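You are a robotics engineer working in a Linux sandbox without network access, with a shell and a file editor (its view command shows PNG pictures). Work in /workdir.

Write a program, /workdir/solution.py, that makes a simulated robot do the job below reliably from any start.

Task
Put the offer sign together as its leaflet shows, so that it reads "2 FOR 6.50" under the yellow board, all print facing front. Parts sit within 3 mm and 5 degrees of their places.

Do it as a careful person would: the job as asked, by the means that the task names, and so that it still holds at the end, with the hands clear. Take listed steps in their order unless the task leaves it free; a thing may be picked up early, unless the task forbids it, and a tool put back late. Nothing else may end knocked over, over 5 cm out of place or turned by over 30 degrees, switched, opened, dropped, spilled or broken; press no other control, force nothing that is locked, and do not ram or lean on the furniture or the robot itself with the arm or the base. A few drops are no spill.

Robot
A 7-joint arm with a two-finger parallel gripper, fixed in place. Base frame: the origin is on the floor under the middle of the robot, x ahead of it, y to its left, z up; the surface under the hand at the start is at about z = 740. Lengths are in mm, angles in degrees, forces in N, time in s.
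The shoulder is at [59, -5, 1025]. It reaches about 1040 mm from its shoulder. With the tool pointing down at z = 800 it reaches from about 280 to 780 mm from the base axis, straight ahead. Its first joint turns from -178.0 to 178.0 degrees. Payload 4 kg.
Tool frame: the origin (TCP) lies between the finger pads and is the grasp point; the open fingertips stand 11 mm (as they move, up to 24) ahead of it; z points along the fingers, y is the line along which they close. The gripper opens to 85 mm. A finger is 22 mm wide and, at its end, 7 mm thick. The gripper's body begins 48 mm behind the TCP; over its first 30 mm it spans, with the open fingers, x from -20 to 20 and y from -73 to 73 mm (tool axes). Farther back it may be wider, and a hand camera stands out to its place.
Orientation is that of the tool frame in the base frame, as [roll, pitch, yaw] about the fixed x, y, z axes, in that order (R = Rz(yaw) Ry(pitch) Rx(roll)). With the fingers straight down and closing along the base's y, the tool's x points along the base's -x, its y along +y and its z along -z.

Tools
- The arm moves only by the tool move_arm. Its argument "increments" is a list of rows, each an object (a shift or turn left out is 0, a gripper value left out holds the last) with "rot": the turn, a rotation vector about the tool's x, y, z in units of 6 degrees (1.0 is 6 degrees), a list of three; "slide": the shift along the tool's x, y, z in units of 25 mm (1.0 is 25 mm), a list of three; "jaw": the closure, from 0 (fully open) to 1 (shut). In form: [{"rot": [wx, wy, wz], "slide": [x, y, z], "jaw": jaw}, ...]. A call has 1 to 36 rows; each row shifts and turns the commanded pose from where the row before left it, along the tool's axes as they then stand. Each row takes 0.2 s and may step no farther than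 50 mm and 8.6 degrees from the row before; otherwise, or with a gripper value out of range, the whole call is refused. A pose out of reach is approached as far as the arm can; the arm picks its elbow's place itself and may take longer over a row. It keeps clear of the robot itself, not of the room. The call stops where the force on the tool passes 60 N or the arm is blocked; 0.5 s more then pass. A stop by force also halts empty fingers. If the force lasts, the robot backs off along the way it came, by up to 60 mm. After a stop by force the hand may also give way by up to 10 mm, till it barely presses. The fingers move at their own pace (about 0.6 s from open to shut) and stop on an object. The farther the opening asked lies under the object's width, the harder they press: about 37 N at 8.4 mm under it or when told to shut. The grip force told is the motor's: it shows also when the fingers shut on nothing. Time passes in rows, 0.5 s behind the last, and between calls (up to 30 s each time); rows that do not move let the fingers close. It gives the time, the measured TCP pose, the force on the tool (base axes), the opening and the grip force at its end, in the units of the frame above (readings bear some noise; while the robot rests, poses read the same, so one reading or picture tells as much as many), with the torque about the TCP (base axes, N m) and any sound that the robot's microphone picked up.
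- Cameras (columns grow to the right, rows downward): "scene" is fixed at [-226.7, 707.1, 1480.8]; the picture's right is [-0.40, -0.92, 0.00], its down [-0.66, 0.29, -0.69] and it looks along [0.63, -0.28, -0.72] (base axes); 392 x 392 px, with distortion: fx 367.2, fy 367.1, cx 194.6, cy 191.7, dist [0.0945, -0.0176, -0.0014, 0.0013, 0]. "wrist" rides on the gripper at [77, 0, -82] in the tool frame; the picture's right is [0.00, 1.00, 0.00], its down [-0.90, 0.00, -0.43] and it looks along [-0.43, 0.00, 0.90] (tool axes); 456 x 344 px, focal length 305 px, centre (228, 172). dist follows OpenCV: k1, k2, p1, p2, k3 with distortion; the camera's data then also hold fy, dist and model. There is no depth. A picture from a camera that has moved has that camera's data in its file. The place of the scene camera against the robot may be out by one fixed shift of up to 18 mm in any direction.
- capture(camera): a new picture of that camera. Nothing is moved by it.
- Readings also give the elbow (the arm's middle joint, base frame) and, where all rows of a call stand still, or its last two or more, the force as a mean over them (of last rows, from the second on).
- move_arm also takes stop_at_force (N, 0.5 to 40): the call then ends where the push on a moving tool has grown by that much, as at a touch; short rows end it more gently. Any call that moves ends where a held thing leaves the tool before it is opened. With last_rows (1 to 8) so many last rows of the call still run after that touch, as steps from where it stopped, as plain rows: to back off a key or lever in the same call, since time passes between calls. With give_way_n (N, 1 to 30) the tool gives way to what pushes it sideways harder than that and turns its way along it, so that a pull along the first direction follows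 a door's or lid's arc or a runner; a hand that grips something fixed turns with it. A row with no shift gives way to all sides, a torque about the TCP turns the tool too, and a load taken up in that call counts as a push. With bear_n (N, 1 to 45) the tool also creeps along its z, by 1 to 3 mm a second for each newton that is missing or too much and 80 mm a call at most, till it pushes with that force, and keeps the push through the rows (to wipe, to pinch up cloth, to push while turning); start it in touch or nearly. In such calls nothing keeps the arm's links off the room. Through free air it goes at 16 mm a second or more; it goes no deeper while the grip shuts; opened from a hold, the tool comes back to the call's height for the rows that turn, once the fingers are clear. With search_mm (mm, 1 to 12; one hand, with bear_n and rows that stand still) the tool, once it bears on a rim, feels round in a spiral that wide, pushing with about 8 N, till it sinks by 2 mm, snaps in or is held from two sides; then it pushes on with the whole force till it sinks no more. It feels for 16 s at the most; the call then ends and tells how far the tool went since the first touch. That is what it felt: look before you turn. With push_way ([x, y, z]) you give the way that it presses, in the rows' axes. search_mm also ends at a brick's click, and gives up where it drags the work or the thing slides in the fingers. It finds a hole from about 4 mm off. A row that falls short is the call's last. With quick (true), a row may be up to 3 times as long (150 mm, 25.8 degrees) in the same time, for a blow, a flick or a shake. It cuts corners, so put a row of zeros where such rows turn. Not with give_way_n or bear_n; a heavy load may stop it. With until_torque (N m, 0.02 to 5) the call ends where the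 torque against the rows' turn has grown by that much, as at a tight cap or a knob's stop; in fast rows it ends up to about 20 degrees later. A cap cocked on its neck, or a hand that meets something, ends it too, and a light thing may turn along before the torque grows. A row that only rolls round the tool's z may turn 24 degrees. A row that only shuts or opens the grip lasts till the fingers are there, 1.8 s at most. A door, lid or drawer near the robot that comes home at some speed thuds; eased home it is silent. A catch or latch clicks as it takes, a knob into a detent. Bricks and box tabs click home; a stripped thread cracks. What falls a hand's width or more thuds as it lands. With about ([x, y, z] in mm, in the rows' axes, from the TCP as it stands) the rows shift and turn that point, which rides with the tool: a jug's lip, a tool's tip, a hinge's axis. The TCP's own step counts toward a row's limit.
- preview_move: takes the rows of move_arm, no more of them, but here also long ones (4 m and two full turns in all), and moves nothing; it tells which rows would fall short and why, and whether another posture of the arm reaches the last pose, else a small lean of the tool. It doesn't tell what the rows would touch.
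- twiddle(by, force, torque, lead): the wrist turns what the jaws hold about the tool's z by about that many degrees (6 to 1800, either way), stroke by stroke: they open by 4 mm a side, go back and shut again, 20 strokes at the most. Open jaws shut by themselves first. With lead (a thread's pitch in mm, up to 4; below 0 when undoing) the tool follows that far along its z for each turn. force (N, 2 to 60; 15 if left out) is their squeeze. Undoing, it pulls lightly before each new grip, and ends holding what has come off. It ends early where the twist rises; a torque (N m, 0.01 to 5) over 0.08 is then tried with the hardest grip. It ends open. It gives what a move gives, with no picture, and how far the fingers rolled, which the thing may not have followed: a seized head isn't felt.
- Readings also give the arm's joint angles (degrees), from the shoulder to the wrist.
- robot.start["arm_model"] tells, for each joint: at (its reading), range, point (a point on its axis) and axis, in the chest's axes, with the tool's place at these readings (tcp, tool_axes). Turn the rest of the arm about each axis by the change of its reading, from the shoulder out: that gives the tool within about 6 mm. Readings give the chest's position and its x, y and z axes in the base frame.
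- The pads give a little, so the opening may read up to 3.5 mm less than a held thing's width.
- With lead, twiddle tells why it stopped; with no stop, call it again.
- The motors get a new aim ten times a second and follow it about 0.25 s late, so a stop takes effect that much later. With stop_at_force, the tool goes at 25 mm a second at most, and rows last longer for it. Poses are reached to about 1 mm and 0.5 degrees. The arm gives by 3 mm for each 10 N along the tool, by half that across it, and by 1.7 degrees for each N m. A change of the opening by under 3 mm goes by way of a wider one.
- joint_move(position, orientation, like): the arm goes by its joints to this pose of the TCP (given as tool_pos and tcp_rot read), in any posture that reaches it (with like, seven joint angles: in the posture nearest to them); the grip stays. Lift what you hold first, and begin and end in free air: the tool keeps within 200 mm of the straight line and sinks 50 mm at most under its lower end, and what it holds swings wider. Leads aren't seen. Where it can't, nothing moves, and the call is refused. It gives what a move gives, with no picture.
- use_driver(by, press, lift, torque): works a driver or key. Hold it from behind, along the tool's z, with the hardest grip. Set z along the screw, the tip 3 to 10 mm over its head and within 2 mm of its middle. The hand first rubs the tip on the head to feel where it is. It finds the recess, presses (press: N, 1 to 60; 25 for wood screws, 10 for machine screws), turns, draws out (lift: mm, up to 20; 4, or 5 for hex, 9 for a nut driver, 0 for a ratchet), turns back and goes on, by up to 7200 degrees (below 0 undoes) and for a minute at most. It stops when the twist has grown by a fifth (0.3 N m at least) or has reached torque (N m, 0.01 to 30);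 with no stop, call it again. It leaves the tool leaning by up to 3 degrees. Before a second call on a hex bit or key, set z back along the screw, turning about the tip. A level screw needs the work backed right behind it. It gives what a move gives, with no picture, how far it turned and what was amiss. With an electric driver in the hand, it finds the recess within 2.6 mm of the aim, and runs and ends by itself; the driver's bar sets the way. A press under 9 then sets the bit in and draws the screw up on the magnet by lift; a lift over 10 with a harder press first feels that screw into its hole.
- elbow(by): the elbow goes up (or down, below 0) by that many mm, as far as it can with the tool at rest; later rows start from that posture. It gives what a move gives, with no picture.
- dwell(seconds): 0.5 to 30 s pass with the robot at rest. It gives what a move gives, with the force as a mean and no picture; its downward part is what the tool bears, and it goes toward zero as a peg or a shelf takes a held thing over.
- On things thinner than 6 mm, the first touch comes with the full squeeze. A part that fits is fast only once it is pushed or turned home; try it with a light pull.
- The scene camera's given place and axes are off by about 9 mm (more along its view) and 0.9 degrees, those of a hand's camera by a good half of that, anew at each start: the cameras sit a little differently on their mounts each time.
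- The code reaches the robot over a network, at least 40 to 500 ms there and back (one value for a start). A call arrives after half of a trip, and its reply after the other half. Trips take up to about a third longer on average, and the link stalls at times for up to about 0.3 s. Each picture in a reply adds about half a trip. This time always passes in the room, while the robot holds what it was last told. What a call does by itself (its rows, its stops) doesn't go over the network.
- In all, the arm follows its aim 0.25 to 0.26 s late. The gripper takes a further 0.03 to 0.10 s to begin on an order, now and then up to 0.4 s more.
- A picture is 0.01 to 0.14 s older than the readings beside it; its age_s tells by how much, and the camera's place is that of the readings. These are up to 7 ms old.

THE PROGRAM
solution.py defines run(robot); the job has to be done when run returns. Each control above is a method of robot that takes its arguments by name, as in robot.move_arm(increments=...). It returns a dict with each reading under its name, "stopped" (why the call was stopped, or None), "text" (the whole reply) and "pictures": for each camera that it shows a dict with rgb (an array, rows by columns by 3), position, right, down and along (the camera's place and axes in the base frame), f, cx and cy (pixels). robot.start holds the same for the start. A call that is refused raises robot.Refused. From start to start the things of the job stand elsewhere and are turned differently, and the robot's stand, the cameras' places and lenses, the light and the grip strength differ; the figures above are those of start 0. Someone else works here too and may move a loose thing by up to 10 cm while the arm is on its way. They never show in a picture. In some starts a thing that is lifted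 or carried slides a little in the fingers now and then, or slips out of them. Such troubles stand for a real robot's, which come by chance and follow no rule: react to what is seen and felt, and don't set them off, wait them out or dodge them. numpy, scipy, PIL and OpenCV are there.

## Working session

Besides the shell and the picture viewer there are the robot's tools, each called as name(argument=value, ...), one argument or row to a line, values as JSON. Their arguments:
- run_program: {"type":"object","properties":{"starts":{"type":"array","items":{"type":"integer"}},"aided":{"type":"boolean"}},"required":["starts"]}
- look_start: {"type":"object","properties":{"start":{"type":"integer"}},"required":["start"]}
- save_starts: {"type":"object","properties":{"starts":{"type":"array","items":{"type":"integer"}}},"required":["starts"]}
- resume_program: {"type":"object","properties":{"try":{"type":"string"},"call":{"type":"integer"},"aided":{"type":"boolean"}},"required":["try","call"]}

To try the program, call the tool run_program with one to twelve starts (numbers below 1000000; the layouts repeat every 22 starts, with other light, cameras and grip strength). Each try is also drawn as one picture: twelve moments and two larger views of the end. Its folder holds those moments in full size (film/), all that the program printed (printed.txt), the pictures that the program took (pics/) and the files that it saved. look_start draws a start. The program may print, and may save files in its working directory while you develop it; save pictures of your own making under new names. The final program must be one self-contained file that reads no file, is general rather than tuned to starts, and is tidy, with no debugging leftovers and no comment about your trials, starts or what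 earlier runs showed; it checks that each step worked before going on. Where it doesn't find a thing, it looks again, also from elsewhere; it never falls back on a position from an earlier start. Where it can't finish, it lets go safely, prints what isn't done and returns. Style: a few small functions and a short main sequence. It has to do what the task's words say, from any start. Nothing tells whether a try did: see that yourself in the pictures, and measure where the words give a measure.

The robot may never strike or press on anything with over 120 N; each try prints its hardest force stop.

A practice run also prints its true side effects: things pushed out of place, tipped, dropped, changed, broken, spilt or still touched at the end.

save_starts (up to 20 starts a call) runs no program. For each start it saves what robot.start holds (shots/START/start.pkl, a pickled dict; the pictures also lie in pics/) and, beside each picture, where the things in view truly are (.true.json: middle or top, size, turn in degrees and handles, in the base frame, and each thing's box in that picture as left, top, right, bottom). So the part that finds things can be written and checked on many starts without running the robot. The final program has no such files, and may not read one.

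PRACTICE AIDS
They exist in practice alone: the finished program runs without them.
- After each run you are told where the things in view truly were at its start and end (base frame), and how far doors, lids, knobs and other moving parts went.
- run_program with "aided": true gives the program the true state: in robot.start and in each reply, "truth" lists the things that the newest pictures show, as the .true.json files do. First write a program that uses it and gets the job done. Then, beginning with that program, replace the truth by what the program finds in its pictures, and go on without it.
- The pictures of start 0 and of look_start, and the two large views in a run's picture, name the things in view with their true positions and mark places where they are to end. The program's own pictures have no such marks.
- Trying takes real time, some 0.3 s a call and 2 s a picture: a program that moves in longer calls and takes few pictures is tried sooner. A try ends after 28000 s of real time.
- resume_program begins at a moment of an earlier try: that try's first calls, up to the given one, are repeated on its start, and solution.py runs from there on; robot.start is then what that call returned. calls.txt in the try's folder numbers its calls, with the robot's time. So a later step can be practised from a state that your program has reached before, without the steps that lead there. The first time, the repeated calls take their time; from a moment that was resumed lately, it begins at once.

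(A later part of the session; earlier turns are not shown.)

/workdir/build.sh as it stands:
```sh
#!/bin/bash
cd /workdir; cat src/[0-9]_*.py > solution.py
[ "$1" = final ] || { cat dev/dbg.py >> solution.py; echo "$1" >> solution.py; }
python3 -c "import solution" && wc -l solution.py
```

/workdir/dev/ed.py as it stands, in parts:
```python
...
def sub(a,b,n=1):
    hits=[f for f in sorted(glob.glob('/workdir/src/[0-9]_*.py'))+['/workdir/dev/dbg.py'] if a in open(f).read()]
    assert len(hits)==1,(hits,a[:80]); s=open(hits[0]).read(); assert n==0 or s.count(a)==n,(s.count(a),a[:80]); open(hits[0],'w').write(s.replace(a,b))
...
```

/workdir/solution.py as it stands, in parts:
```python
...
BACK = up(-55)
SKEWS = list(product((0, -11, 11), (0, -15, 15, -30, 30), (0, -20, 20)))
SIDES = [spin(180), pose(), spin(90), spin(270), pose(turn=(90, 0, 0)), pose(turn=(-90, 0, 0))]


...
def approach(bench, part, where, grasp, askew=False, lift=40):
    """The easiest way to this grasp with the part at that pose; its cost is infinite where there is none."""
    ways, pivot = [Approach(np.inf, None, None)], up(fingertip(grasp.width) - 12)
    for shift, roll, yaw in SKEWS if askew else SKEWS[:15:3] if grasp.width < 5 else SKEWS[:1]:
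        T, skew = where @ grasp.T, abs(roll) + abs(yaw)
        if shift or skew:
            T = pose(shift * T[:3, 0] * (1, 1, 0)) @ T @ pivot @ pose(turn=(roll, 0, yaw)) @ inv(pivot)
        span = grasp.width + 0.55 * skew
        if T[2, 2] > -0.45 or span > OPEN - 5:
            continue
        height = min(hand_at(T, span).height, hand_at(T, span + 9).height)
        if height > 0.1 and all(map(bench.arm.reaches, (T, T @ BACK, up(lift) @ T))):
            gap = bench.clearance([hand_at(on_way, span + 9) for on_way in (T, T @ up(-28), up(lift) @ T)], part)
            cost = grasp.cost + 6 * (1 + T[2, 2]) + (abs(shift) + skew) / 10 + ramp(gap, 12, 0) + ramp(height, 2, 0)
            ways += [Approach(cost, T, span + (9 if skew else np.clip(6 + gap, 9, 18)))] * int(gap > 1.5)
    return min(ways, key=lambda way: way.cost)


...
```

```bash
cd /workdir && sed -n 320,352p runs/029_start301/log.txt | cut -c1-220; sed -n 315,332p runs/029_start301/calls.txt | cut -c1-260; sed -n 301,316p runs/027_start279/log.txt | cut -c1-220
```

```text
STEP board call 315
  [pic 83 call 317 t=786] q [ 58.  58. -21.  24.  14.  95. 146.]
    track stand 0.57 [ 0.4 -1.   0. ] [0.  0.  0.7]
    track board 0.74 [0.1 0.6 0. ] [0.7 0.  0.1]
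    read_board board 0.74 [394.  666.6 746. ] [ -0.6   0.2 -42.4]
  PLAN board [394.  666.6 746. ] [ -0.6   0.2 -42.4] w3 c2.7 -> insert joint 0
  [pic 84 call 321 t=798] q [ 74.  58.  25.  49. -20.  63. -98.]
    track board 0.80 [-0.  -0.1 -0. ] [-0.  0. -0.]
  move True {'stop_at_force': 4} err [0.4 0.5 1.6] [-0.2  0.   0. ] F [0.6, -0.3, -0.2] Tq [0.01, 0.03, -0.02] w 20.1  call 322
  move True {'stop_at_force': 15} err [ 0.6 -0.2  0.6] [ 0.2 -0.1  0.1] F [0.8, -0.5, 0.0] Tq [0.03, -0.05, 0.01] w 2.8  call 324
  PICKED board grasp [ 0.   0.  71.8] [180.   0.   0.] skew [-0.   3.1  0.4] [15.  0. -0.] w 2.8 16.1
  [pic 85 call 327 t=815] q [ 72.  39. -12.  66.   8.  76.  50.]
    track foot 0.69 [1.2 0.1 0. ] [ 0.   0.  -0.2]
    track post 0.00 [-0.  0.  0.] [0. 0. 0.]
    track post 0.78 [-0.1  0.1  0. ] [0. 0. 0.]
    shift [ 0.06 -0.05  0.  ] slack 0.0
  move True {'step': 3, 'stop_at_force': 2.5} err [ 0.5  0.4 -0.4] [-0.3  0.3  0.1] F [-0.2, -0.1, -0.9] Tq [0.01, 0.02, 0.01] w 2.8  call 329
  move True {'step': 1.2, 'stop_at_force': 2.5} err [ 1.1  0.4 -1.4] [0.2 0.1 0.1] F [-0.6, 0.3, -0.7] Tq [-0.01, 0.01, 0.0] w 2.8  call 330
  move True {'step': 4, 'stop_at_force': 10} err [ 0.3  0.6 -0.1] [-0.1 -0.3  0. ] F [-0.5, -0.6, -0.7] Tq [0.04, 0.02, 0.03] w 2.8  call 331
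  move False {'step': 1.2, 'stop_at_force': 8} err [ 0.2  0.6 -5.9] [ 0.  -0.1  0. ] F [0.2, -0.9, 0.3] Tq [-0.04, 0.04, -0.04] w 2.8 stopped in row 13: touch call 332
  SEAT [ 0.2 -0.6 -0.1] [ 0.   0.1 -0. ]
  [pic 86 call 337 t=841] q [ 53.  32. -36.  75.  15.  82. 136.]
  elbow [ 57.  30. -28.  76.  11.  81. 139.] 
  [pic 87 call 340 t=846] q [64. 36. -8. 54. -2. 86. 64.]
    track foot 0.75 [-0.6 -0.1  0. ] [0.  0.  0.2]
    read_board board 0.92 [258.9 535.7 814.3] [ -0.2  -0.6 133.7]
  CHECK board 0.92 [-0.  -0.9  0.3] [-0.5  0.  -0. ]
DONE board
STEP 3 call 340
DONE 3
STEP 8. call 340
  [pic 88 call 342 t=851] q [ 73.  42. -22.  85.  12.  57. 103.]
    explain block44 0.85 [124.9 534.1 740. ] [  0.    0.  -49.7]
315 781.5 s capture
316 785.8 s move_arm
317 785.8 s capture
318 789.4 s move_arm
319 797.2 s move_arm
320 798.5 s move_arm
321 798.6 s capture
322 802.1 s move_arm
323 803.5 s move_arm
324 806.2 s move_arm
325 814.1 s move_arm
326 814.9 s move_arm
327 815.0 s capture
328 818.2 s move_arm
329 820.3 s move_arm
330 825.7 s move_arm
331 828.7 s move_arm
332 831.9 s move_arm
STEP board call 299
  [pic 72 call 301 t=770] q [ 58.  57. -17.  25.  10.  95. 148.]
    track stand 0.63 [ 0.6 -0.4  0. ] [ 0.  0. -0.]
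    track board 0.79 [0.1 0.7 0. ] [0.6 0.  0. ]
    read_board board 0.79 [393.5 666.3 746. ] [ -0.6   0.2 -42.6]
  PLAN board [393.5 666.3 746. ] [ -0.6   0.2 -42.6] w3 c2.7 -> insert joint 0
  [pic 73 call 305 t=783] q [ 77.  59.  31.  49. -26.  64. -96.]
    track board 0.80 [0.  0.2 0. ] [ 0.  -0.   0.1]
  move True {'stop_at_force': 4} err [-0.7  2.1  1.1] [-0.   0.1  0.2] F [-0.5, 0.0, -0.7] Tq [-0.01, 0.01, -0.01] w 20.4  call 306
  move True {'stop_at_force': 15} err [ 1.  -3.8  0.6] [-0.  0.  0.] F [-0.7, -0.1, 0.4] Tq [0.01, -0.01, -0.02] w 2.9  call 308
  PICKED board grasp [ 0.   0.  71.8] [180.   0.   0.] skew [0.  3.1 0.4] [15.  0. -0.] w 2.9 32.2
  elbow [ 73.  61.  25.  44. -20.  64. -99.] 
  move False {} err [-1.8 -1.3 -5.3] [-0.3 -0.  -0.3] F [-1.2, -0.1, -0.5] Tq [0.0, 0.0, 0.0] w 0.1 INJECTED the held thing left the tool call 311
TROUBLE the arm stopped on its way (INJECTED the held thing left the tool) call 311
  move True {'stop_at_force': 15} err [-0.  0.  0.] [ 0. -0.  0.] F [-0.3, -0.5, 0.6] Tq [0.02, -0.02, -0.01] w 10.0  call 313
  [pic 74 call 316 t=810] q [32. 23. 17. 65. -9. 69.  7.]
```

```bash
cd /workdir && cat src/1_geometry.py
```

```text
"""Put the offer sign together: "2 FOR 6.50", end piece, two posts, yellow board.

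Things are found by fitting their known shapes to the hand camera's pictures. Each part is
measured again in the hand, lowered into its joint under a force stop, and checked in place.
Poses are 4 x 4 matrices in the base frame; lengths are in mm, angles in degrees.
"""
from collections import namedtuple
from dataclasses import dataclass, replace
from functools import cached_property, lru_cache, partial
from itertools import combinations, product

import cv2
import numpy as np
from numpy.linalg import inv, norm
from scipy.ndimage import maximum_filter
from scipy.spatial.transform import Rotation

TABLE = 740.0
OPEN = 85.0


class Trouble(Exception):
    """A step went wrong: look at the table again and retry."""


# ---------------------------------------------------------------- geometry

def pose(shift=(0, 0, 0), turn=(0, 0, 0)):
    T = np.eye(4)
    T[:3, :3] = Rotation.from_rotvec(turn, degrees=True).as_matrix()
    T[:3, 3] = shift
    return T


def spin(yaw):
    return pose(turn=(0, 0, yaw))


def up(height):
    return pose((0, 0, height))


def apply(T, points):
    return np.asarray(points, float) @ T[:3, :3].T + T[:3, 3]


def turn_of(T):
    return Rotation.from_matrix(T[:3, :3]).as_rotvec(degrees=True)


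def bearing(v):
    return np.degrees(np.arctan2(v[1], v[0]))


def wrap(angle):
    return (angle + 180) % 360 - 180


def unit(v):
    return v / norm(v)


def ramp(x, zero, one):
    return np.clip((x - zero) / (one - zero), 0, 1)


def nudges(frame, span, steps):
    """A grid of motions: shifts along and turns about the frame's axes, up to span each way."""
    steps = np.int32(np.greater(span, 0) * steps)
    grid = np.array(list(product(*[np.arange(-n, n + 1) * s / max(n, 1) for s, n in zip(span, steps)])))
    moves = np.tile(np.eye(4), (len(grid), 1, 1))
    moves[:, :3, :3] = Rotation.from_rotvec(grid[:, 3:], degrees=True).as_matrix()
    moves[:, :3, 3] = grid[:, :3]
    return frame @ moves @ inv(frame)


# A solid is convex and has eight corners: four below, four above.
FACES = np.array([(0, 1, 2, 3), (4, 5, 6, 7), (0, 1, 5, 4), (1, 2, 6, 5), (2, 3, 7, 6), (3, 0, 4, 7)])


def rect(x0, x1, y0, y1):
    return [(x0, y0), (x1, y0), (x1, y1), (x0, y1)]


def prism(outline, z0, z1, top=None):
    return np.array([(x, y, z0) for x, y in outline] + [(x, y, z1) for x, y in top or outline], float)


def box(x0, x1, y0, y1, z0, z1):
    return prism(rect(x0, x1, y0, y1), z0, z1)


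def both(solid):
    return [solid, solid * (1, -1, 1)]


def planes(solids):
    corners = solids[:, FACES]
    middle = corners.mean(2)
    normal = np.cross(corners[:, :, 2] - corners[:, :, 0], corners[:, :, 3] - corners[:, :, 1])
    outward = np.sign(((middle - solids.mean(1)[:, None]) * normal).sum(-1))
    normal *= (outward / norm(normal, axis=-1))[..., None]
    return normal, (normal * middle).sum(-1)


def heights(points, solids):
    """How far each point lies outside each face of each solid: faces x solids x points."""
    normal, offset = planes(solids)
    return normal.transpose(1, 0, 2) @ points.T - offset.T[..., None]


def distance(points, solids):
    return heights(points, solids).max(0).min(0)


def hidden(points, eye, solids):
    """Whether a solid lies between the eye and each point."""
    h = heights(np.vstack([points, eye]), solids) + 0.05
    a, b = h[..., :-1], h[..., -1:]
    crossing = a / np.where(abs(a - b) < 1e-9, 1e-9, a - b)
    enter = np.where(a > 0, np.where(b > 0, 2, crossing), 0).max(0)
    leave = np.where((b > 0) & (a <= 0), crossing, 1).min(0)
    return (enter < leave).any(0)


class Shape:
    """A union of solids, with points spaced along its outer edges."""

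    def __init__(self, name, colours, solids, step=2.5):
        self.name, self.colours, self.solids, self.step = name, colours.split(), np.array(solids), step
        low, high = self.solids.min((0, 1)), self.solids.max((0, 1))
        self.centre, self.size = (low + high) / 2, high - low
        rows = []
        for corners, normal in zip(self.solids, planes(self.solids)[0]):
            for i, j in combinations(range(6), 2):
                shared = sorted(set(FACES[i]) & set(FACES[j]))
                if shared:
                    a, b = corners[shared]
                    count = max(1, round(norm(b - a) / step))
                    rows += [(a + (b - a) * (k + 0.5) / count, unit(b - a), normal[i], normal[j])
                             for k in range(count)]
        point, along, n1, n2 = np.array(rows).transpose(1, 0, 2)
        outer = np.minimum(distance(point + 0.1 * n1 - 0.05 * n2, self.solids),
                           distance(point + 0.1 * n2 - 0.05 * n1, self.solids)) > 0
        self.points, self.along = point[outer], along[outer]

    @cached_property
    def cloud(self):
        """Points scattered in and closely around the shape."""
        random = np.random.default_rng(0)
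        points = random.choice(self.points, 400)
        points[:100] = (points[:100] + points[100:200]) / 2
        return points + random.normal(0, 2 + self.size.max() / 30, points.shape)


# ---------------------------------------------------------------- the kit
# In a part's own axes x runs along the sign to the right, -y is its front and z is up.

def tongue(x):
    return [prism([(x - 5.2, -5.5), (x, -3.4), (x, 3.4), (x - 5.2, 5.5)], 3, 47)]


def lips(x, z0, z1):
    return both(prism([(x - 5.5, 6.5), (x, 3.9), (x, 11), (x - 5.5, 11)], z0, z1))


def socket(x0, x1, middle, z0, z1):
    return [box(x0, middle - 5.35, -11, 11, z0, z1), box(middle + 5.35, x1, -11, 11, z0, z1),
            *both(box(middle - 5.35, middle + 5.35, 5.35, 11, z0, z1))]


def block(length):
    half = length / 2
    return Shape("block", "red", [box(-half, half - 5.5, -11, 11, 0, 50), *tongue(-half), *lips(half, 0, 50)])


def fingertip(opening):
    return np.sqrt(57 ** 2 - (opening / 2 - 6) ** 2) - 33


@lru_cache(None)
def hand_shape(opening):
    """Fingers, links, wrist and camera in the tool frame."""
    half, tip = opening / 2, fingertip(opening)
    return Shape("hand", "black", [
        *both(box(-11.5, 11.5, half, half + 8, tip - 38, tip)),
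        *both(prism(rect(-20, 20, half + 1, half + 33), tip - 50, tip - 16, rect(-14, 14, half + 4, half + 17))),
        *both(prism(rect(-20, 20, 0, 60 + half * 0.3), -78, tip - 50, rect(-20, 20, half * 0.7, half + 33))),
        box(-45, 45, -45, 45, -340, -78), box(50, 112, -25, 25, -125, -68)], 8)


FIGURE, POINTED, WORD = block(34), block(44), block(58)
BLOCKS = (FIGURE, POINTED, WORD)
SHAPE_OF = {"2": FIGURE, "5": FIGURE, "0": FIGURE, "3": FIGURE, "6.": POINTED, "8.": POINTED, "FOR": WORD}
END = Shape("end piece", "black", socket(-13.9, 13.8, 1.9, 0, 50) + tongue(-13.9) + [box(-5, 9, -7, 7, 0, 18)])
DOVETAILED = (*BLOCKS, END)
TOWER = Shape("tower", "black", socket(-14, 8.5, -2, 0, 50) + lips(14, 0, 50))
PLATE = Shape("foot", "black red", [box(-138.8, 138.8, -36, 36, 0, 12), *both(box(-138.8, 138.8, 12, 36, 12, 17)),
                                    box(131, 138.8, -12, 12, 12, 17), box(-138.8, -131, -12, 12, 12, 17)], 3)
TENON = 9.8
POST = Shape("post", "white", [prism(rect(-4, 4, -4, 4), 0, 3, rect(-4.9, 4.9, -4.9, 4.9)),
                               box(-4.9, 4.9, -4.9, 4.9, 3, 30), box(-7, 7, -7, 7, 30, 42),
                               box(-7, 0, -7, 7, 42, 105), *both(box(0, 7, 1.85, 7, 42, 100)),
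                               *both(prism(rect(0, 7, 1.85, 7), 100, 105, rect(0, 7, 3.9, 7)))], 1.8)
BOARD = Shape("board", "yellow", [box(-117.5, 117.5, -1.5, 1.5, 0, 78)], 3)
RACK = Shape("rack", "wood", [box(-45, 45, -25, 25, 0, 30)], 3)
STAND = Shape("stand", "wood yellow", [box(-80, 80, -30, 30, 0, 22)], 4)
LEAFLET = Shape("leaflet", "white", [prism(rect(-210, 210, -96.5, -90), 0, 265, rect(-210, 210, 90, 96.5))], 7)
DOWN = pose(turn=(180, 0, 0))
SQUARE_TURNS = [pose(turn=turn) for turn in Rotation.create_group("O").as_rotvec(degrees=True)]


@dataclass(eq=False)
class Thing:
    shape: Shape
    T: np.ndarray
    score: float = 0.0
    text: str = None

    @property
    def solids(self):
        return apply(self.T, self.shape.solids)

    @property
    def points(self):
        return apply(self.T, self.shape.points)

    @property
    def centre(self):
        return apply(self.T, self.shape.centre)

    @property
    def height(self):
        return self.solids[..., 2].min() - TABLE

    @property
    def upright(self):
        return self.T[2, 2] > 0.9

    def moved(self, motion):
        return replace(self, T=motion @ self.T)

    def turned(self, turn):
        """The thing turned about its own centre, in its own axes."""
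        return replace(self, T=self.T @ pose(self.shape.centre) @ turn @ pose(-self.shape.centre))


def joined(shape, *parts):
    return Shape(shape.name, " ".join(shape.colours), np.vstack([shape.solids] + [p.solids for p in parts]),
                 shape.step)


def on_table(shape, spot, turn):
    thing = Thing(shape, turn)
    return thing.moved(pose((*(spot[:2] - thing.centre[:2]), -thing.height)))


def overlap(thing, others):
    """The share of the thing that would lie inside the others."""
    points = np.vstack([thing.points, (thing.points + thing.centre) / 2])
    return sum((distance(points, other.solids) < 0).mean() for other in others)


def hand_at(T, opening=OPEN):
    return Thing(hand_shape(round(min(opening, OPEN))), T)


TOWER_ON_FOOT = Thing(TOWER, pose((-116.9, 0, 12)))
BOARD_IN_STAND = Thing(BOARD, up(6))
POSTS_IN_RACK = [Thing(POST, pose((x, 0, 6), (0, 0, -90))) for x in (-26, 26)]
FOOT, FULL_STAND = joined(PLATE, TOWER_ON_FOOT), joined(STAND, BOARD_IN_STAND)
```

```bash
cd /workdir && grep "PICKED board" runs/02[5-9]_*/log.txt | sed 's/grasp//' | cut -c1-170
```

```text
runs/025_start243/log.txt:  PICKED board  [-0.  -0.  71.8] [  0. 180.   0.] skew [-0.  0.  0.] [0. 0. 0.] w 2.9 16.7
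runs/025_start244/log.txt:  PICKED board  [-0.  -0.  71.8] [  0. 180.   0.] skew [-0. -0.  0.] [-0.  0. -0.] w 2.9 30.6
runs/025_start245/log.txt:  PICKED board  [-0.  -0.  71.8] [  0. 180.   0.] skew [0. 0. 0.] [ 0. -0.  0.] w 2.8 30.3
runs/025_start246/log.txt:  PICKED board  [-0.  -0.  71.8] [  0. 180.   0.] skew [-0.  0.  0.] [-0.  0.  0.] w 3.0 28.5
runs/025_start248/log.txt:  PICKED board  [-0.  -0.  71.8] [  0. 180.   0.] skew [-0. -0.  0.] [-0.  0.  0.] w 2.7 20.5
runs/025_start249/log.txt:  PICKED board  [-0.  -0.  71.8] [  0. 180.   0.] skew [0. 0. 0.] [ 0. -0. -0.] w 2.7 20.0
runs/025_start250/log.txt:  PICKED board  [-0.  -0.  71.8] [  0. 180.   0.] skew [-0. -0.  0.] [0. 0. 0.] w 2.8 27.0
runs/025_start252/log.txt:  PICKED board  [-0.  -0.  71.8] [  0. 180.   0.] skew [-0.  0.  0.] [-0.  0.  0.] w 2.8 30.8
runs/025_start253/log.txt:  PICKED board  [ 2.8 -0.  71.6] [  -0. -171.   -0.] skew [ 0. -0.  0.] [-0. -0.  0.] w 2.9 19.0
runs/026_start254/log.txt:  PICKED board  [ 2.8 -0.  71.6] [  -0. -171.   -0.] skew [-0.  0.  0.] [ 0. -0.  0.] w 2.9 31.1
runs/026_start254/log.txt:  PICKED board  [-94.6  -0.   71.2] [  0. 165.   0.] skew [0. 0. 0.] [0. 0. 0.] w 2.9 31.9
runs/026_start255/log.txt:  PICKED board  [-0.  -0.  71.8] [  0. 180.   0.] skew [-0.  0.  0.] [0. 0. 0.] w 2.9 33.1
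runs/026_start255/log.txt:  PICKED board  [-90.   12.5  39. ] [  -0.   127.3 -127.3] skew [-0.  0.  0.] [ 0.  0. -0.] w 77.0 37.1
runs/026_start255/log.txt:  PICKED board  [-45.    0.   71.8] [180.   0.   0.] skew [ 0.  -5.9  1.6] [-30.   0.   0.] w 2.8 33.7
runs/026_start256/log.txt:  PICKED board  [ 4.6 -0.  71.2] [  -0. -165.   -0.] skew [ 0.  0. -0.] [ 0.  0. -0.] w 2.7 35.4
runs/026_start257/log.txt:  PICKED board  [-0.  -0.  71.8] [  0. 180.   0.] skew [ 0.  -3.1  0.4] [-15.   0.  -0.] w 2.6 22.8
runs/026_start257/log.txt:  PICKED board  [-0.  12.5 39. ] [  -0.   127.3 -127.3] skew [-0. -0.  0.] [-0.  0.  0.] w 77.5 27.5
runs/026_start257/log.txt:  PICKED board  [-45.    7.5  39. ] [  -0.   127.3 -127.3] skew [0. 0. 0.] [-0. -0.  0.] w 77.7 28.0
runs/026_start257/log.txt:  PICKED board  [-42.2   0.   71.6] [179.4  -0.  -14.1] skew [ 0.  -5.9  1.6] [-30.  -0.  -0.] w 2.8 23.2
runs/026_start258/log.txt:  PICKED board  [-0.  -0.  71.8] [  0. 180.   0.] skew [0. 0. 0.] [0. 0. 0.] w 2.9 15.8
runs/026_start258/log.txt:  PICKED board  [-45.   12.5  39. ] [90.  0.  0.] skew [ 0.  0. -0.] [ 0.  0. -0.] w 77.6 20.9
runs/026_start258/log.txt:  PICKED board  [42.2  0.  71.6] [179.4   0.   14.1] skew [ 0.  -5.9  1.6] [-30.   0.   0.] w 2.7 15.8
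runs/026_start259/log.txt:  PICKED board  [-0.  -0.  71.8] [  0. 180.   0.] skew [0. 0. 0.] [-0. -0.  0.] w 2.5 28.7
runs/026_start259/log.txt:  PICKED board  [-45.    7.5  39. ] [90.  0.  0.] skew [ 0. -0.  0.] [-0. -0.  0.] w 77.9 34.0
runs/026_start264/log.txt:  PICKED board  [-0.  -0.  71.8] [  0. 180.   0.] skew [-0.  0.  0.] [ 0. -0.  0.] w 3.0 30.4
runs/026_start264/log.txt:  PICKED board  [-0.  -0.  71.8] [  0. 180.   0.] skew [0. 0. 0.] [-0.  0.  0.] w 2.9 30.5
runs/026_start273/log.txt:  PICKED board  [-0.  -0.  71.8] [  0. 180.   0.] skew [-0.  0.  0.] [-0. -0.  0.] w 2.8 33.7
runs/027_start274/log.txt:  PICKED board  [-0.  -0.  71.8] [  0. 180.   0.] skew [-0.  0.  0.] [ 0. -0. -0.] w 2.8 25.4
runs/027_start275/log.txt:  PICKED board  [ 2.8 -0.  71.6] [  -0. -171.   -0.] skew [0. 0. 0.] [-0.  0.  0.] w 2.6 26.1
runs/027_start276/log.txt:  PICKED board  [ 2.8 -0.  71.6] [  -0. -171.   -0.] skew [0. 0. 0.] [-0.  0.  0.] w 3.1 25.2
runs/027_start276/log.txt:  PICKED board  [ 2.8 -0.  71.6] [  -0. -171.   -0.] skew [-0.  0.  0.] [-0.  0.  0.] w 2.6 24.6
runs/027_start277/log.txt:  PICKED board  [-0.  -0.  71.8] [  0. 180.   0.] skew [0. 0. 0.] [0. 0. 0.] w 2.8 22.0
runs/027_start277/log.txt:  PICKED board  [ 0.   0.  76.8] [180.   0.   0.] skew [0. 0. 0.] [-0. -0.  0.] w 3.2 22.3
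runs/027_start278/log.txt:  PICKED board  [47.8 -0.  71.6] [  -0. -171.   -0.] skew [ 0. -0. -0.] [ 0.  0. -0.] w 3.0 36.1
runs/027_start279/log.txt:  PICKED board  [ 0.   0.  71.8] [180.   0.   0.] skew [0.  3.1 0.4] [15.  0. -0.] w 2.9 32.2
runs/027_start280/log.txt:  PICKED board  [-0.  -0.  71.8] [  0. 180.   0.] skew [ 0. -0.  0.] [0. 0. 0.] w 2.8 38.2
runs/027_start280/log.txt:  PICKED board  [-0.  -0.  71.8] [  0. 180.   0.] skew [0. 0. 0.] [0. 0. 0.] w 2.8 38.9
runs/027_start281/log.txt:  PICKED board  [-0.  -0.  71.8] [  0. 180.   0.] skew [0. 0. 0.] [ 0.  0. -0.] w 2.8 17.5
runs/027_start281/log.txt:  PICKED board  [-0.  -0.  71.8] [  0. 180.   0.] skew [-0.  0.  0.] [ 0. -0. -0.] w 2.8 16.9
runs/027_start282/log.txt:  PICKED board  [-0.  -0.  71.8] [  0. 180.   0.] skew [ 0.  0. -0.] [-0. -0. -0.] w 3.1 17.4
runs/027_start282/log.txt:  PICKED board  [-0.  -0.  71.8] [  0. 180.   0.] skew [-0.  0.  0.] [-0. -0.  0.] w 2.8 17.8
runs/027_start283/log.txt:  PICKED board  [-0.  -0.  71.8] [  0. 180.   0.] skew [-0.  0.  0.] [-0.  0. -0.] w 2.9 19.0
runs/027_start283/log.txt:  PICKED board  [-93.2 -12.1  39. ] [-89.4  11.8 -11.8] skew [-10.3  -0.3  -2.7] [-0.  0. -0.] w 78.1 23.6
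runs/027_start283/log.txt:  PICKED board  [-90.   -7.5  39. ] [  0.  127.3 127.3] skew [ 0.  0. -0.] [-0.  0.  0.] w 77.8 23.9
runs/027_start283/log.txt:  PICKED board  [ 4.6 -0.  71.2] [  -0. -165.   -0.] skew [ 0.  -5.9  1.6] [-30.  -0.  -0.] w 2.7 19.0
runs/027_start283/log.txt:  PICKED board  [-0.  -0.  71.8] [  0. 180.   0.] skew [0. 0. 0.] [ 0.  0. -0.] w 2.7 19.4
runs/027_start283/log.txt:  PICKED board  [-0.  -0.  71.8] [  0. 180.   0.] skew [-0.  0.  0.] [-0. -0.  0.] w 2.7 19.5
runs/027_start283/log.txt:  PICKED board  [-0.  -0.  71.8] [  0. 180.   0.] skew [-0.  0. -0.] [ 0.  0. -0.] w 2.5 18.6
runs/027_start283/log.txt:  PICKED board  [-0.  -0.  71.8] [  0. 180.   0.] skew [-0.  0.  0.] [-0.  0.  0.] w 3.0 19.3
runs/027_start283/log.txt:  PICKED board  [-0.  -0.  71.8] [  0. 180.   0.] skew [-0.  0.  0.] [ 0. -0. -0.] w 3.1 18.8
runs/027_start283/log.txt:  PICKED board  [-0.  -0.  71.8] [  0. 180.   0.] skew [0. 0. 0.] [-0.  0.  0.] w 2.5 18.8
runs/027_start283/log.txt:  PICKED board  [-0.  -0.  71.8] [  0. 180.   0.] skew [ 0. -0.  0.] [ 0. -0. -0.] w 2.9 19.2
runs/027_start283/log.txt:  PICKED board  [-0.  -0.  71.8] [  0. 180.   0.] skew [-0.  0.  0.] [ 0. -0.  0.] w 3.1 18.8
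runs/027_start284/log.txt:  PICKED board  [-0.  -0.  71.8] [  0. 180.   0.] skew [-0.  0.  0.] [0. 0. 0.] w 2.8 28.9
runs/027_start284/log.txt:  PICKED board  [-0.  -0.  71.8] [  0. 180.   0.] skew [0. 0. 0.] [-0. -0.  0.] w 2.5 28.8
runs/027_start284/log.txt:  PICKED board  [-0.  -0.  71.8] [  0. 180.   0.] skew [0. 0. 0.] [-0. -0.  0.] w 2.6 28.9
runs/027_start284/log.txt:  PICKED board  [-0.  -0.  71.8] [  0. 180.   0.] skew [0. 0. 0.] [-0. -0.  0.] w 2.9 28.9
runs/027_start284/log.txt:  PICKED board  [-0.  -0.  71.8] [  0. 180.   0.] skew [0. 0. 0.] [-0.  0. -0.] w 2.9 28.9
runs/027_start284/log.txt:  PICKED board  [-0.  -0.  71.8] [  0. 180.   0.] skew [0. 0. 0.] [0. 0. 0.] w 3.1 28.2
runs/027_start284/log.txt:  PICKED board  [-0.  -0.  71.8] [  0. 180.   0.] skew [-0. -0.  0.] [-0.  0.  0.] w 2.7 28.5
runs/027_start284/log.txt:  PICKED board  [-0.  -0.  71.8] [  0. 180.   0.] skew [-0.  0.  0.] [-0.  0. -0.] w 2.9 28.7
runs/027_start284/log.txt:  PICKED board  [-0.  -0.  71.8] [  0. 180.   0.] skew [-0. -0. -0.] [ 0. -0. -0.] w 2.8 27.9
runs/027_start284/log.txt:  PICKED board  [-0.  -0.  71.8] [  0. 180.   0.] skew [-0.  0. -0.] [ 0.  0. -0.] w 2.9 28.4
runs/027_start284/log.txt:  PICKED board  [-0.  -0.  71.8] [  0. 180.   0.] skew [0. 0. 0.] [-0. -0. -0.] w 2.7 28.7
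runs/027_start284/log.txt:  PICKED board  [-0.  -0.  71.8] [  0. 180.   0.] skew [0. 0. 0.] [-0.  0.  0.] w 2.8 28.3
runs/027_start285/log.txt:  PICKED board  [ 4.6 -0.  71.2] [  -0. -165.   -0.] skew [ 0. -0.  0.] [-0. -0. -0.] w 2.8 37.0
runs/027_start285/log.txt:  PICKED board  [-0.  -0.  71.8] [  0. 180.   0.] skew [0. 0. 0.] [ 0.  0. -0.] w 2.7 38.1
runs/028_start286/log.txt:  PICKED board  [-0.  -0.  71.8] [  0. 180.   0.] skew [0. 0. 0.] [-0. -0. -0.] w 2.9 27.8
runs/028_start287/log.txt:  PICKED board  [-0.  -0.  71.8] [  0. 180.   0.] skew [-0.  0. -0.] [-0.  0. -0.] w 2.8 39.3
runs/028_start288/log.txt:  PICKED board  [-0.  -0.  71.8] [  0. 180.   0.] skew [0. 0. 0.] [-0.  0.  0.] w 2.7 38.1
runs/028_start289/log.txt:  PICKED board  [-0.  -0.  71.8] [  0. 180.   0.] skew [-0.  0. -0.] [ 0. -0. -0.] w 2.9 17.6
runs/028_start290/log.txt:  PICKED board  [-0.  -0.  71.8] [  0. 180.   0.] skew [-0.  0.  0.] [0. 0. 0.] w 2.8 20.7
runs/028_start291/log.txt:  PICKED board  [-0.  -0.  71.8] [  0. 180.   0.] skew [-0. -0.  0.] [ 0. -0.  0.] w 2.6 37.2
runs/028_start292/log.txt:  PICKED board  [-0.  -0.  71.8] [  0. 180.   0.] skew [-0.  0.  0.] [-0.  0.  0.] w 2.9 17.2
runs/028_start293/log.txt:  PICKED board  [-0.  -0.  71.8] [  0. 180.   0.] skew [0. 0. 0.] [ 0. -0. -0.] w 3.1 15.1
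runs/028_start294/log.txt:  PICKED board  [-0.  -0.  71.8] [  0. 180.   0.] skew [0. 0. 0.] [-0.  0.  0.] w 2.8 24.6
runs/028_start295/log.txt:  PICKED board  [-0.  -0.  71.8] [  0. 180.   0.] skew [ 0.  0. -0.] [-0.  0. -0.] w 2.5 31.3
runs/028_start300/log.txt:  PICKED board  [47.8 -0.  71.6] [  -0. -171.   -0.] skew [-0.  0.  0.] [-0. -0.  0.] w 2.8 16.7
runs/028_start305/log.txt:  PICKED board  [-0.  -0.  71.8] [  0. 180.   0.] skew [-0.  0.  0.] [-0. -0.  0.] w 2.5 17.9
runs/029_start296/log.txt:  PICKED board  [-0.  -0.  71.8] [  0. 180.   0.] skew [-0. -0.  0.] [0. 0. 0.] w 2.9 25.6
runs/029_start297/log.txt:  PICKED board  [ 2.8 -0.  71.6] [  -0. -171.   -0.] skew [ 0. -0. -0.] [ 0.  0. -0.] w 2.7 22.0
runs/029_start298/log.txt:  PICKED board  [ 2.8 -0.  71.6] [  -0. -171.   -0.] skew [-0.  0.  0.] [ 0.  0. -0.] w 2.7 34.7
runs/029_start299/log.txt:  PICKED board  [-0.  -0.  71.8] [  0. 180.   0.] skew [-0. -0.  0.] [-0.  0.  0.] w 2.8 33.6
runs/029_start301/log.txt:  PICKED board  [ 0.   0.  71.8] [180.   0.   0.] skew [-0.   3.1  0.4] [15.  0. -0.] w 2.8 16.1
runs/029_start302/log.txt:  PICKED board  [-0.  -0.  71.8] [  0. 180.   0.] skew [-0. -0.  0.] [-0. -0. -0.] w 2.8 35.5
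runs/029_start303/log.txt:  PICKED board  [-0.  -0.  71.8] [  0. 180.   0.] skew [-0.  0.  0.] [-0. -0.  0.] w 2.8 35.6
runs/029_start304/log.txt:  PICKED board  [-0.  -0.  71.8] [  0. 180.   0.] skew [0. 0. 0.] [-0.  0.  0.] w 2.8 17.0
runs/029_start306/log.txt:  PICKED board  [-0.  -0.  71.8] [  0. 180.   0.] skew [-0.  0. -0.] [ 0.  0. -0.] w 2.7 39.5
runs/029_start307/log.txt:  PICKED board  [ 4.6 -0.  71.2] [  -0. -165.   -0.] skew [-0.  0.  0.] [ 0. -0.  0.] w 2.7 35.6
runs/029_start311/log.txt:  PICKED board  [-0.  -0.  71.8] [  0. 180.   0.] skew [ 0. -0.  0.] [-0. -0. -0.] w 3.1 30.3
runs/029_start322/log.txt:  PICKED board  [ 4.6 -0.  71.2] [  -0. -165.   -0.] skew [ 0. -0. -0.] [ 0.  0. -0.] w 2.8 30.4
```

```bash
cd /workdir && cat dev/ed.py; ls dev; cat dev/dbg.py | head -150
```

```text
import glob
def sub(a,b,n=1):
    hits=[f for f in sorted(glob.glob('/workdir/src/[0-9]_*.py'))+['/workdir/dev/dbg.py'] if a in open(f).read()]
    assert len(hits)==1,(hits,a[:80]); s=open(hits[0]).read(); assert n==0 or s.count(a)==n,(s.count(a),a[:80]); open(hits[0],'w').write(s.replace(a,b))
def span(a,z,b):
    hits=[f for f in sorted(glob.glob('/workdir/src/[0-9]_*.py')) if a in open(f).read()]
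    assert len(hits)==1,(hits,a); s=open(hits[0]).read(); i=s.index(a); j=s.index(z,i+1) if z else len(s); open(hits[0],'w').write(s[:i]+b+s[j:])
ba.py
base.py
brief.sh
c1.py
c10.py
c11.py
c12.py
c2.py
c3.py
c4.py
c5.py
c6.py
c7.py
c8.py
c9.py
chk.py
dabs.py
dbg.py
drops.py
ed.py
geo.py
geo2.py
kin.py
lib.py
masks.py
pecks.py
plan.py
real.py
sheet.py
show.py
slides.py
t1.py
t10.py
t11.py
t12.py
t13.py
t14.py
t2.py
t3.py
t4.py
t5.py
t6.py
t7.py
t8.py
t9.py
vis0.py
vs.py
x1.py


# ================================================================ development only
import pickle as _pk, time as _tm
np.set_printoptions(precision=2, suppress=True, linewidth=200)
_LOG = open('log.txt', 'w') if __name__ != 'solution' else None
def _p(*a): print(*a, file=_LOG, flush=True)
_S = dict(n=0, bench=None, log=[])
def _nm(t): return (t.text or t.shape.name + ('%d' % (t.shape.size[0] - 5) if t.shape.name == 'block' else ''))
def _d(T): return '%s %s' % (T[:3, 3].round(1), turn_of(T).round(1))
def _pack(t): return (t.shape.name, t.shape.colours, t.shape.solids, t.shape.step, t.T.copy(), t.score, t.text)
def _wrap(owner, name, after=None, before=None):
    f = owner[name] if isinstance(owner, dict) else getattr(owner, name)
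    def g(*a, **k):
        if before: before(*a, **k)
        r = f(*a, **k)
        if after: after(r, *a, **k)
        return r
    if isinstance(owner, dict): owner[name] = g
    else: setattr(owner, name, g)
def _snap(self):
    r = self.robot.capture(camera="wrist"); _S['n'] += 1
    d = {**self.arm.reply, **r, 'mount': self.mount, 'things': [_pack(t) for t in self.things], 'held': [_pack(t.moved(self.arm.tool)) for t in self.held], 'ahead': self.ahead}
    _pk.dump(d, open('v%03d.pkl' % _S['n'], 'wb'))
    v = View(r["pictures"]["wrist"], self.arm.opening, self.mount); v.n = _S['n']
    _p('  [pic %d call %d t=%.0f]' % (_S['n'], _S.get('calls', 0), self.arm.reply['clock']), 'q', np.array(self.arm.reply['joint angles']).round())
    return v
Bench.snap = _snap
def _moved(r, self, *goals, **k):
    e = inv(goals[-1]) @ self.tool
    if not r or k.get('stop_at_force') or norm(e[:3, 3]) > 4:
        _p('  move', r, k, 'err', _d(e), 'F', self.reply['ft_force'], 'Tq', self.reply['ft_torque'], 'w', self.reply['gripper_width'], (self.reply['stopped'] or '').replace('the force on the tool changed by as much as was asked','touch').split('; the comm')[0], 'call', _S.get('calls'))
    if not r and self.cramped: _p('  CRAMPED', np.round(self.reply['joint angles']), [l for l in self.reply['text'].split('\n') if 'reach' in l])
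_wrap(Arm, 'move', _moved)
_wrap(Bench, 'survey', lambda r, s, *a, **k: _p('SURVEY', '; '.join('%s %s %.0f %.2f' % (_nm(t), t.centre.round()[:2], bearing(t.T[:, 0]), t.score) for t in s.things)))
_wrap(globals(), 'fit_mount', lambda r, v, *a, **k: _p('MOUNT', _d(r[1]), 'score %.2f' % r[0].score, 'foot', _d(r[0].T)))
def _fitlog(tag):
    def f(r, view, thing, *a, **k):
        if _S.get('quiet'): return
        v = view[0] if isinstance(view, list) else view
        _S['log'].append((v.n, tag, _pack(r)))
        _p('   ', tag, _nm(r), '%.2f' % r.score, _d(inv(thing.T) @ r.T) if isinstance(thing, Thing) and tag in ('track', 'mate') else _d(r.T))
    return f
for _n in ('track', 'explain', 'read_block', 'read_board'): _wrap(globals(), _n, _fitlog(_n))
for _n in ('find', 'fit_mount'): _wrap(globals(), _n, lambda *a, **k: _S.update(quiet=False), lambda *a, **k: _S.update(quiet=True))
_wrap(globals(), 'bring', lambda r, b, s: (_p('DONE', s.name), _S.update(done=_S['calls'])), lambda b, s: (_S.update(step=s), _p('STEP', s.name, 'call', _S['calls'])))
_wrap(Bench, 'calibrate', lambda r, b: _p('MOUNT2', _d(b.mount)))
_wrap(globals(), 'plan', lambda r, b, s, t, f: _p('  PLAN', _nm(t), _d(t.T), 'w%.0f c%.1f ->' % (grasps(t.shape)[r[0]].width, f[r[0]]), r[1].func.__qualname__, _d(r[1].args[2]) if len(r[1].args) > 2 else 'joint %.0f' % bearing(r[1].args[1].place[:, 0])))
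def _picked(r, b, t, g, w):
    _p('  PICKED', _nm(t), 'grasp', _d(g.T), 'skew', _d(inv(t.T @ g.T) @ w.T), 'w', b.arm.opening, b.arm.reply['grasp_force'])
    if _S['step'].name in _DROPS: _DROPS.remove(_S['step'].name); _S['drop'] = True
_wrap(globals(), 'pick', _picked)
_wrap(globals(), 'sight_joint', lambda r, b, s: _p('    shift', (inv(b.the(b.sign).T @ s.place) @ r[1])[:3, 3], 'slack %.1f' % b.slack))
_wrap(globals(), 'release', before=lambda b: _p('  SEAT', _d(inv(b.the(b.sign).T @ _S['step'].place) @ b.arm.tool @ b.held[0].T)) if b.all(b.sign) and _S['step'].mates else 0)
_wrap(globals(), 'locate_in_joint', lambda r, b, s: _p('  CHECK', s.name, '%.2f %s' % (r.score, _d(pose(-s.shape.centre) @ inv(b.the(b.sign).T @ s.place) @ r.T @ pose(s.shape.centre))) if r else 'absent'))
_wrap(globals(), 'patches', lambda r, m, s, n: _p('  PATCHES near', n.round(), r[:5].round().tolist()))
def _fallen(r, m, s, spot, o):
    _p('  FALLEN', _nm(r), '%.2f' % r.score, 'pics', [v.n for v in m], r.centre, 'up', r.T[2, :3])
    _S['log'] += [(v.n, 'fallen', _pack(r)) for v in m]
    _pk.dump(([v.n for v in m], _pack(r), spot, [_pack(t) for t in o]), open('fallen%03d.pkl' % _S['n'], 'wb'))
_wrap(globals(), 'explain_fallen', _fallen)
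_DROPS = []
_ti = Trouble.__init__
def _tinit(s, *a): _ti(s, *a); _p('TROUBLE', *a, 'call', _S['calls'])
Trouble.__init__ = _tinit
_KEYS = ('stopped text clock tool_pos tcp_rot ft_force ft_torque gripper_width grasp_force elbow pictures truth').split() + ['joint angles', 'mean force', 'chest position', 'chest axes']
class _Robot:
    def __init__(s, r): s._r = r
    def __getattr__(s, n):
        a = getattr(s._r, n)
        if n in ('start', 'Refused'): return a
        def f(**k):
            _S['calls'] = _S.get('calls', 0) + 1
            if _S['calls'] - _S.get('done', 0) > 330: raise RuntimeError('too many calls')
            if _S.get('drop') and n == 'move_arm' and len(k['increments']) > 6:
                rows = k['increments']; rng = np.random.default_rng(int(abs(rows[3]['slide'][0] + rows[-4]['slide'][2]) * 1e9))
                m = rng.integers(1, len(rows) - 2); rows[m]['jaw'] = max(0, 1 - (_S['w'] + 6) / 85); _S['drop'] = False
                a(increments=rows[:m + 3]); r = a(increments=[{}, {'jaw': 1}, {}]); _S['calls'] += 1
                r['stopped'] = 'INJECTED the held thing left the tool'
            else: r = a(**k)
            _S['w'] = r.get('gripper_width', _S.get('w'))
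            if n in ('elbow', 'joint_move'): _p('  ' + n, np.array(r['joint angles']).round(), r['stopped'] or '')
            extra = {x: r[x] for x in r if x not in _KEYS and not x.startswith(('joints allow', 'stops so', 'taken', 'stopped in', 'out of reach'))}
            if extra: _p('  EXTRA', n, _S['calls'], extra)
            return r
        return f
_run = run
def run(robot):
    t = _tm.process_time()
    try: _run(_Robot(robot))
    except Exception as e:
        import traceback; _p(traceback.format_exc()); print('EXC', repr(e))
    finally:
        _pk.dump(_S['log'], open('fits.pkl', 'wb'))
        import resource; _p('END cpu %.0f pics %d calls %d rss %d' % (_tm.process_time() - t, _S['n'], _S['calls'], resource.getrusage(0).ru_maxrss / 1e3))
_SETS = None
_run2 = run
def run(robot):
    if _SETS:
        k = int(abs(robot.start['pictures']['scene']['position'][0]) * 10) % len(_SETS); _DROPS.extend(_SETS[k]); _p('DROPS', _DROPS)
    _run2(robot)

_insert = insert
def insert(bench, step):
    if step.shape is not BOARD or 'cock' not in _DROPS: return _insert(bench, step)
    _DROPS.remove('cock'); seat, joint = sight_joint(bench, step); _p('INJECTED cock')
    goal = joint @ pose((-10, 0, 37), (0, 14, 0)); H = inv(bench.held[0].T)
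    bench.arm.move(goal @ up(75) @ H); bench.arm.move(goal @ H, step=2, stop_at_force=5)
    release(bench)
    return locate_in_joint(bench, step)
```

```bash
cd /workdir && python3 - <<'E'
exec(open('dev/ed.py').read())
sub('''SKEWS = list(product((0, -11, 11), (0, -15, 15, -30, 30), (0, -20, 20)))
''','''SKEWS = list(product((0, -11, 11), (0, -15, 15, -30, 30), (0, -20, 20)))
ROLLS = [(0, roll, 0) for roll in (0, -9, 9, -15, 15, -30, 30)]  # A thin part squares itself between the pads.
''')
sub('SKEWS if askew else SKEWS[:15:3] if grasp.width < 5 else SKEWS[:1]','SKEWS if askew else ROLLS if grasp.width < 5 else SKEWS[:1]')
E
./build.sh final && grep -n "development\|pickle\|open(\|truth\|_p(" solution.py; awk 'length>120' solution.py | wc -l; python3 -m pyflakes solution.py 2>&1 | head
```

```text
1419 solution.py
0
python3.13: No module named pyflakes
```

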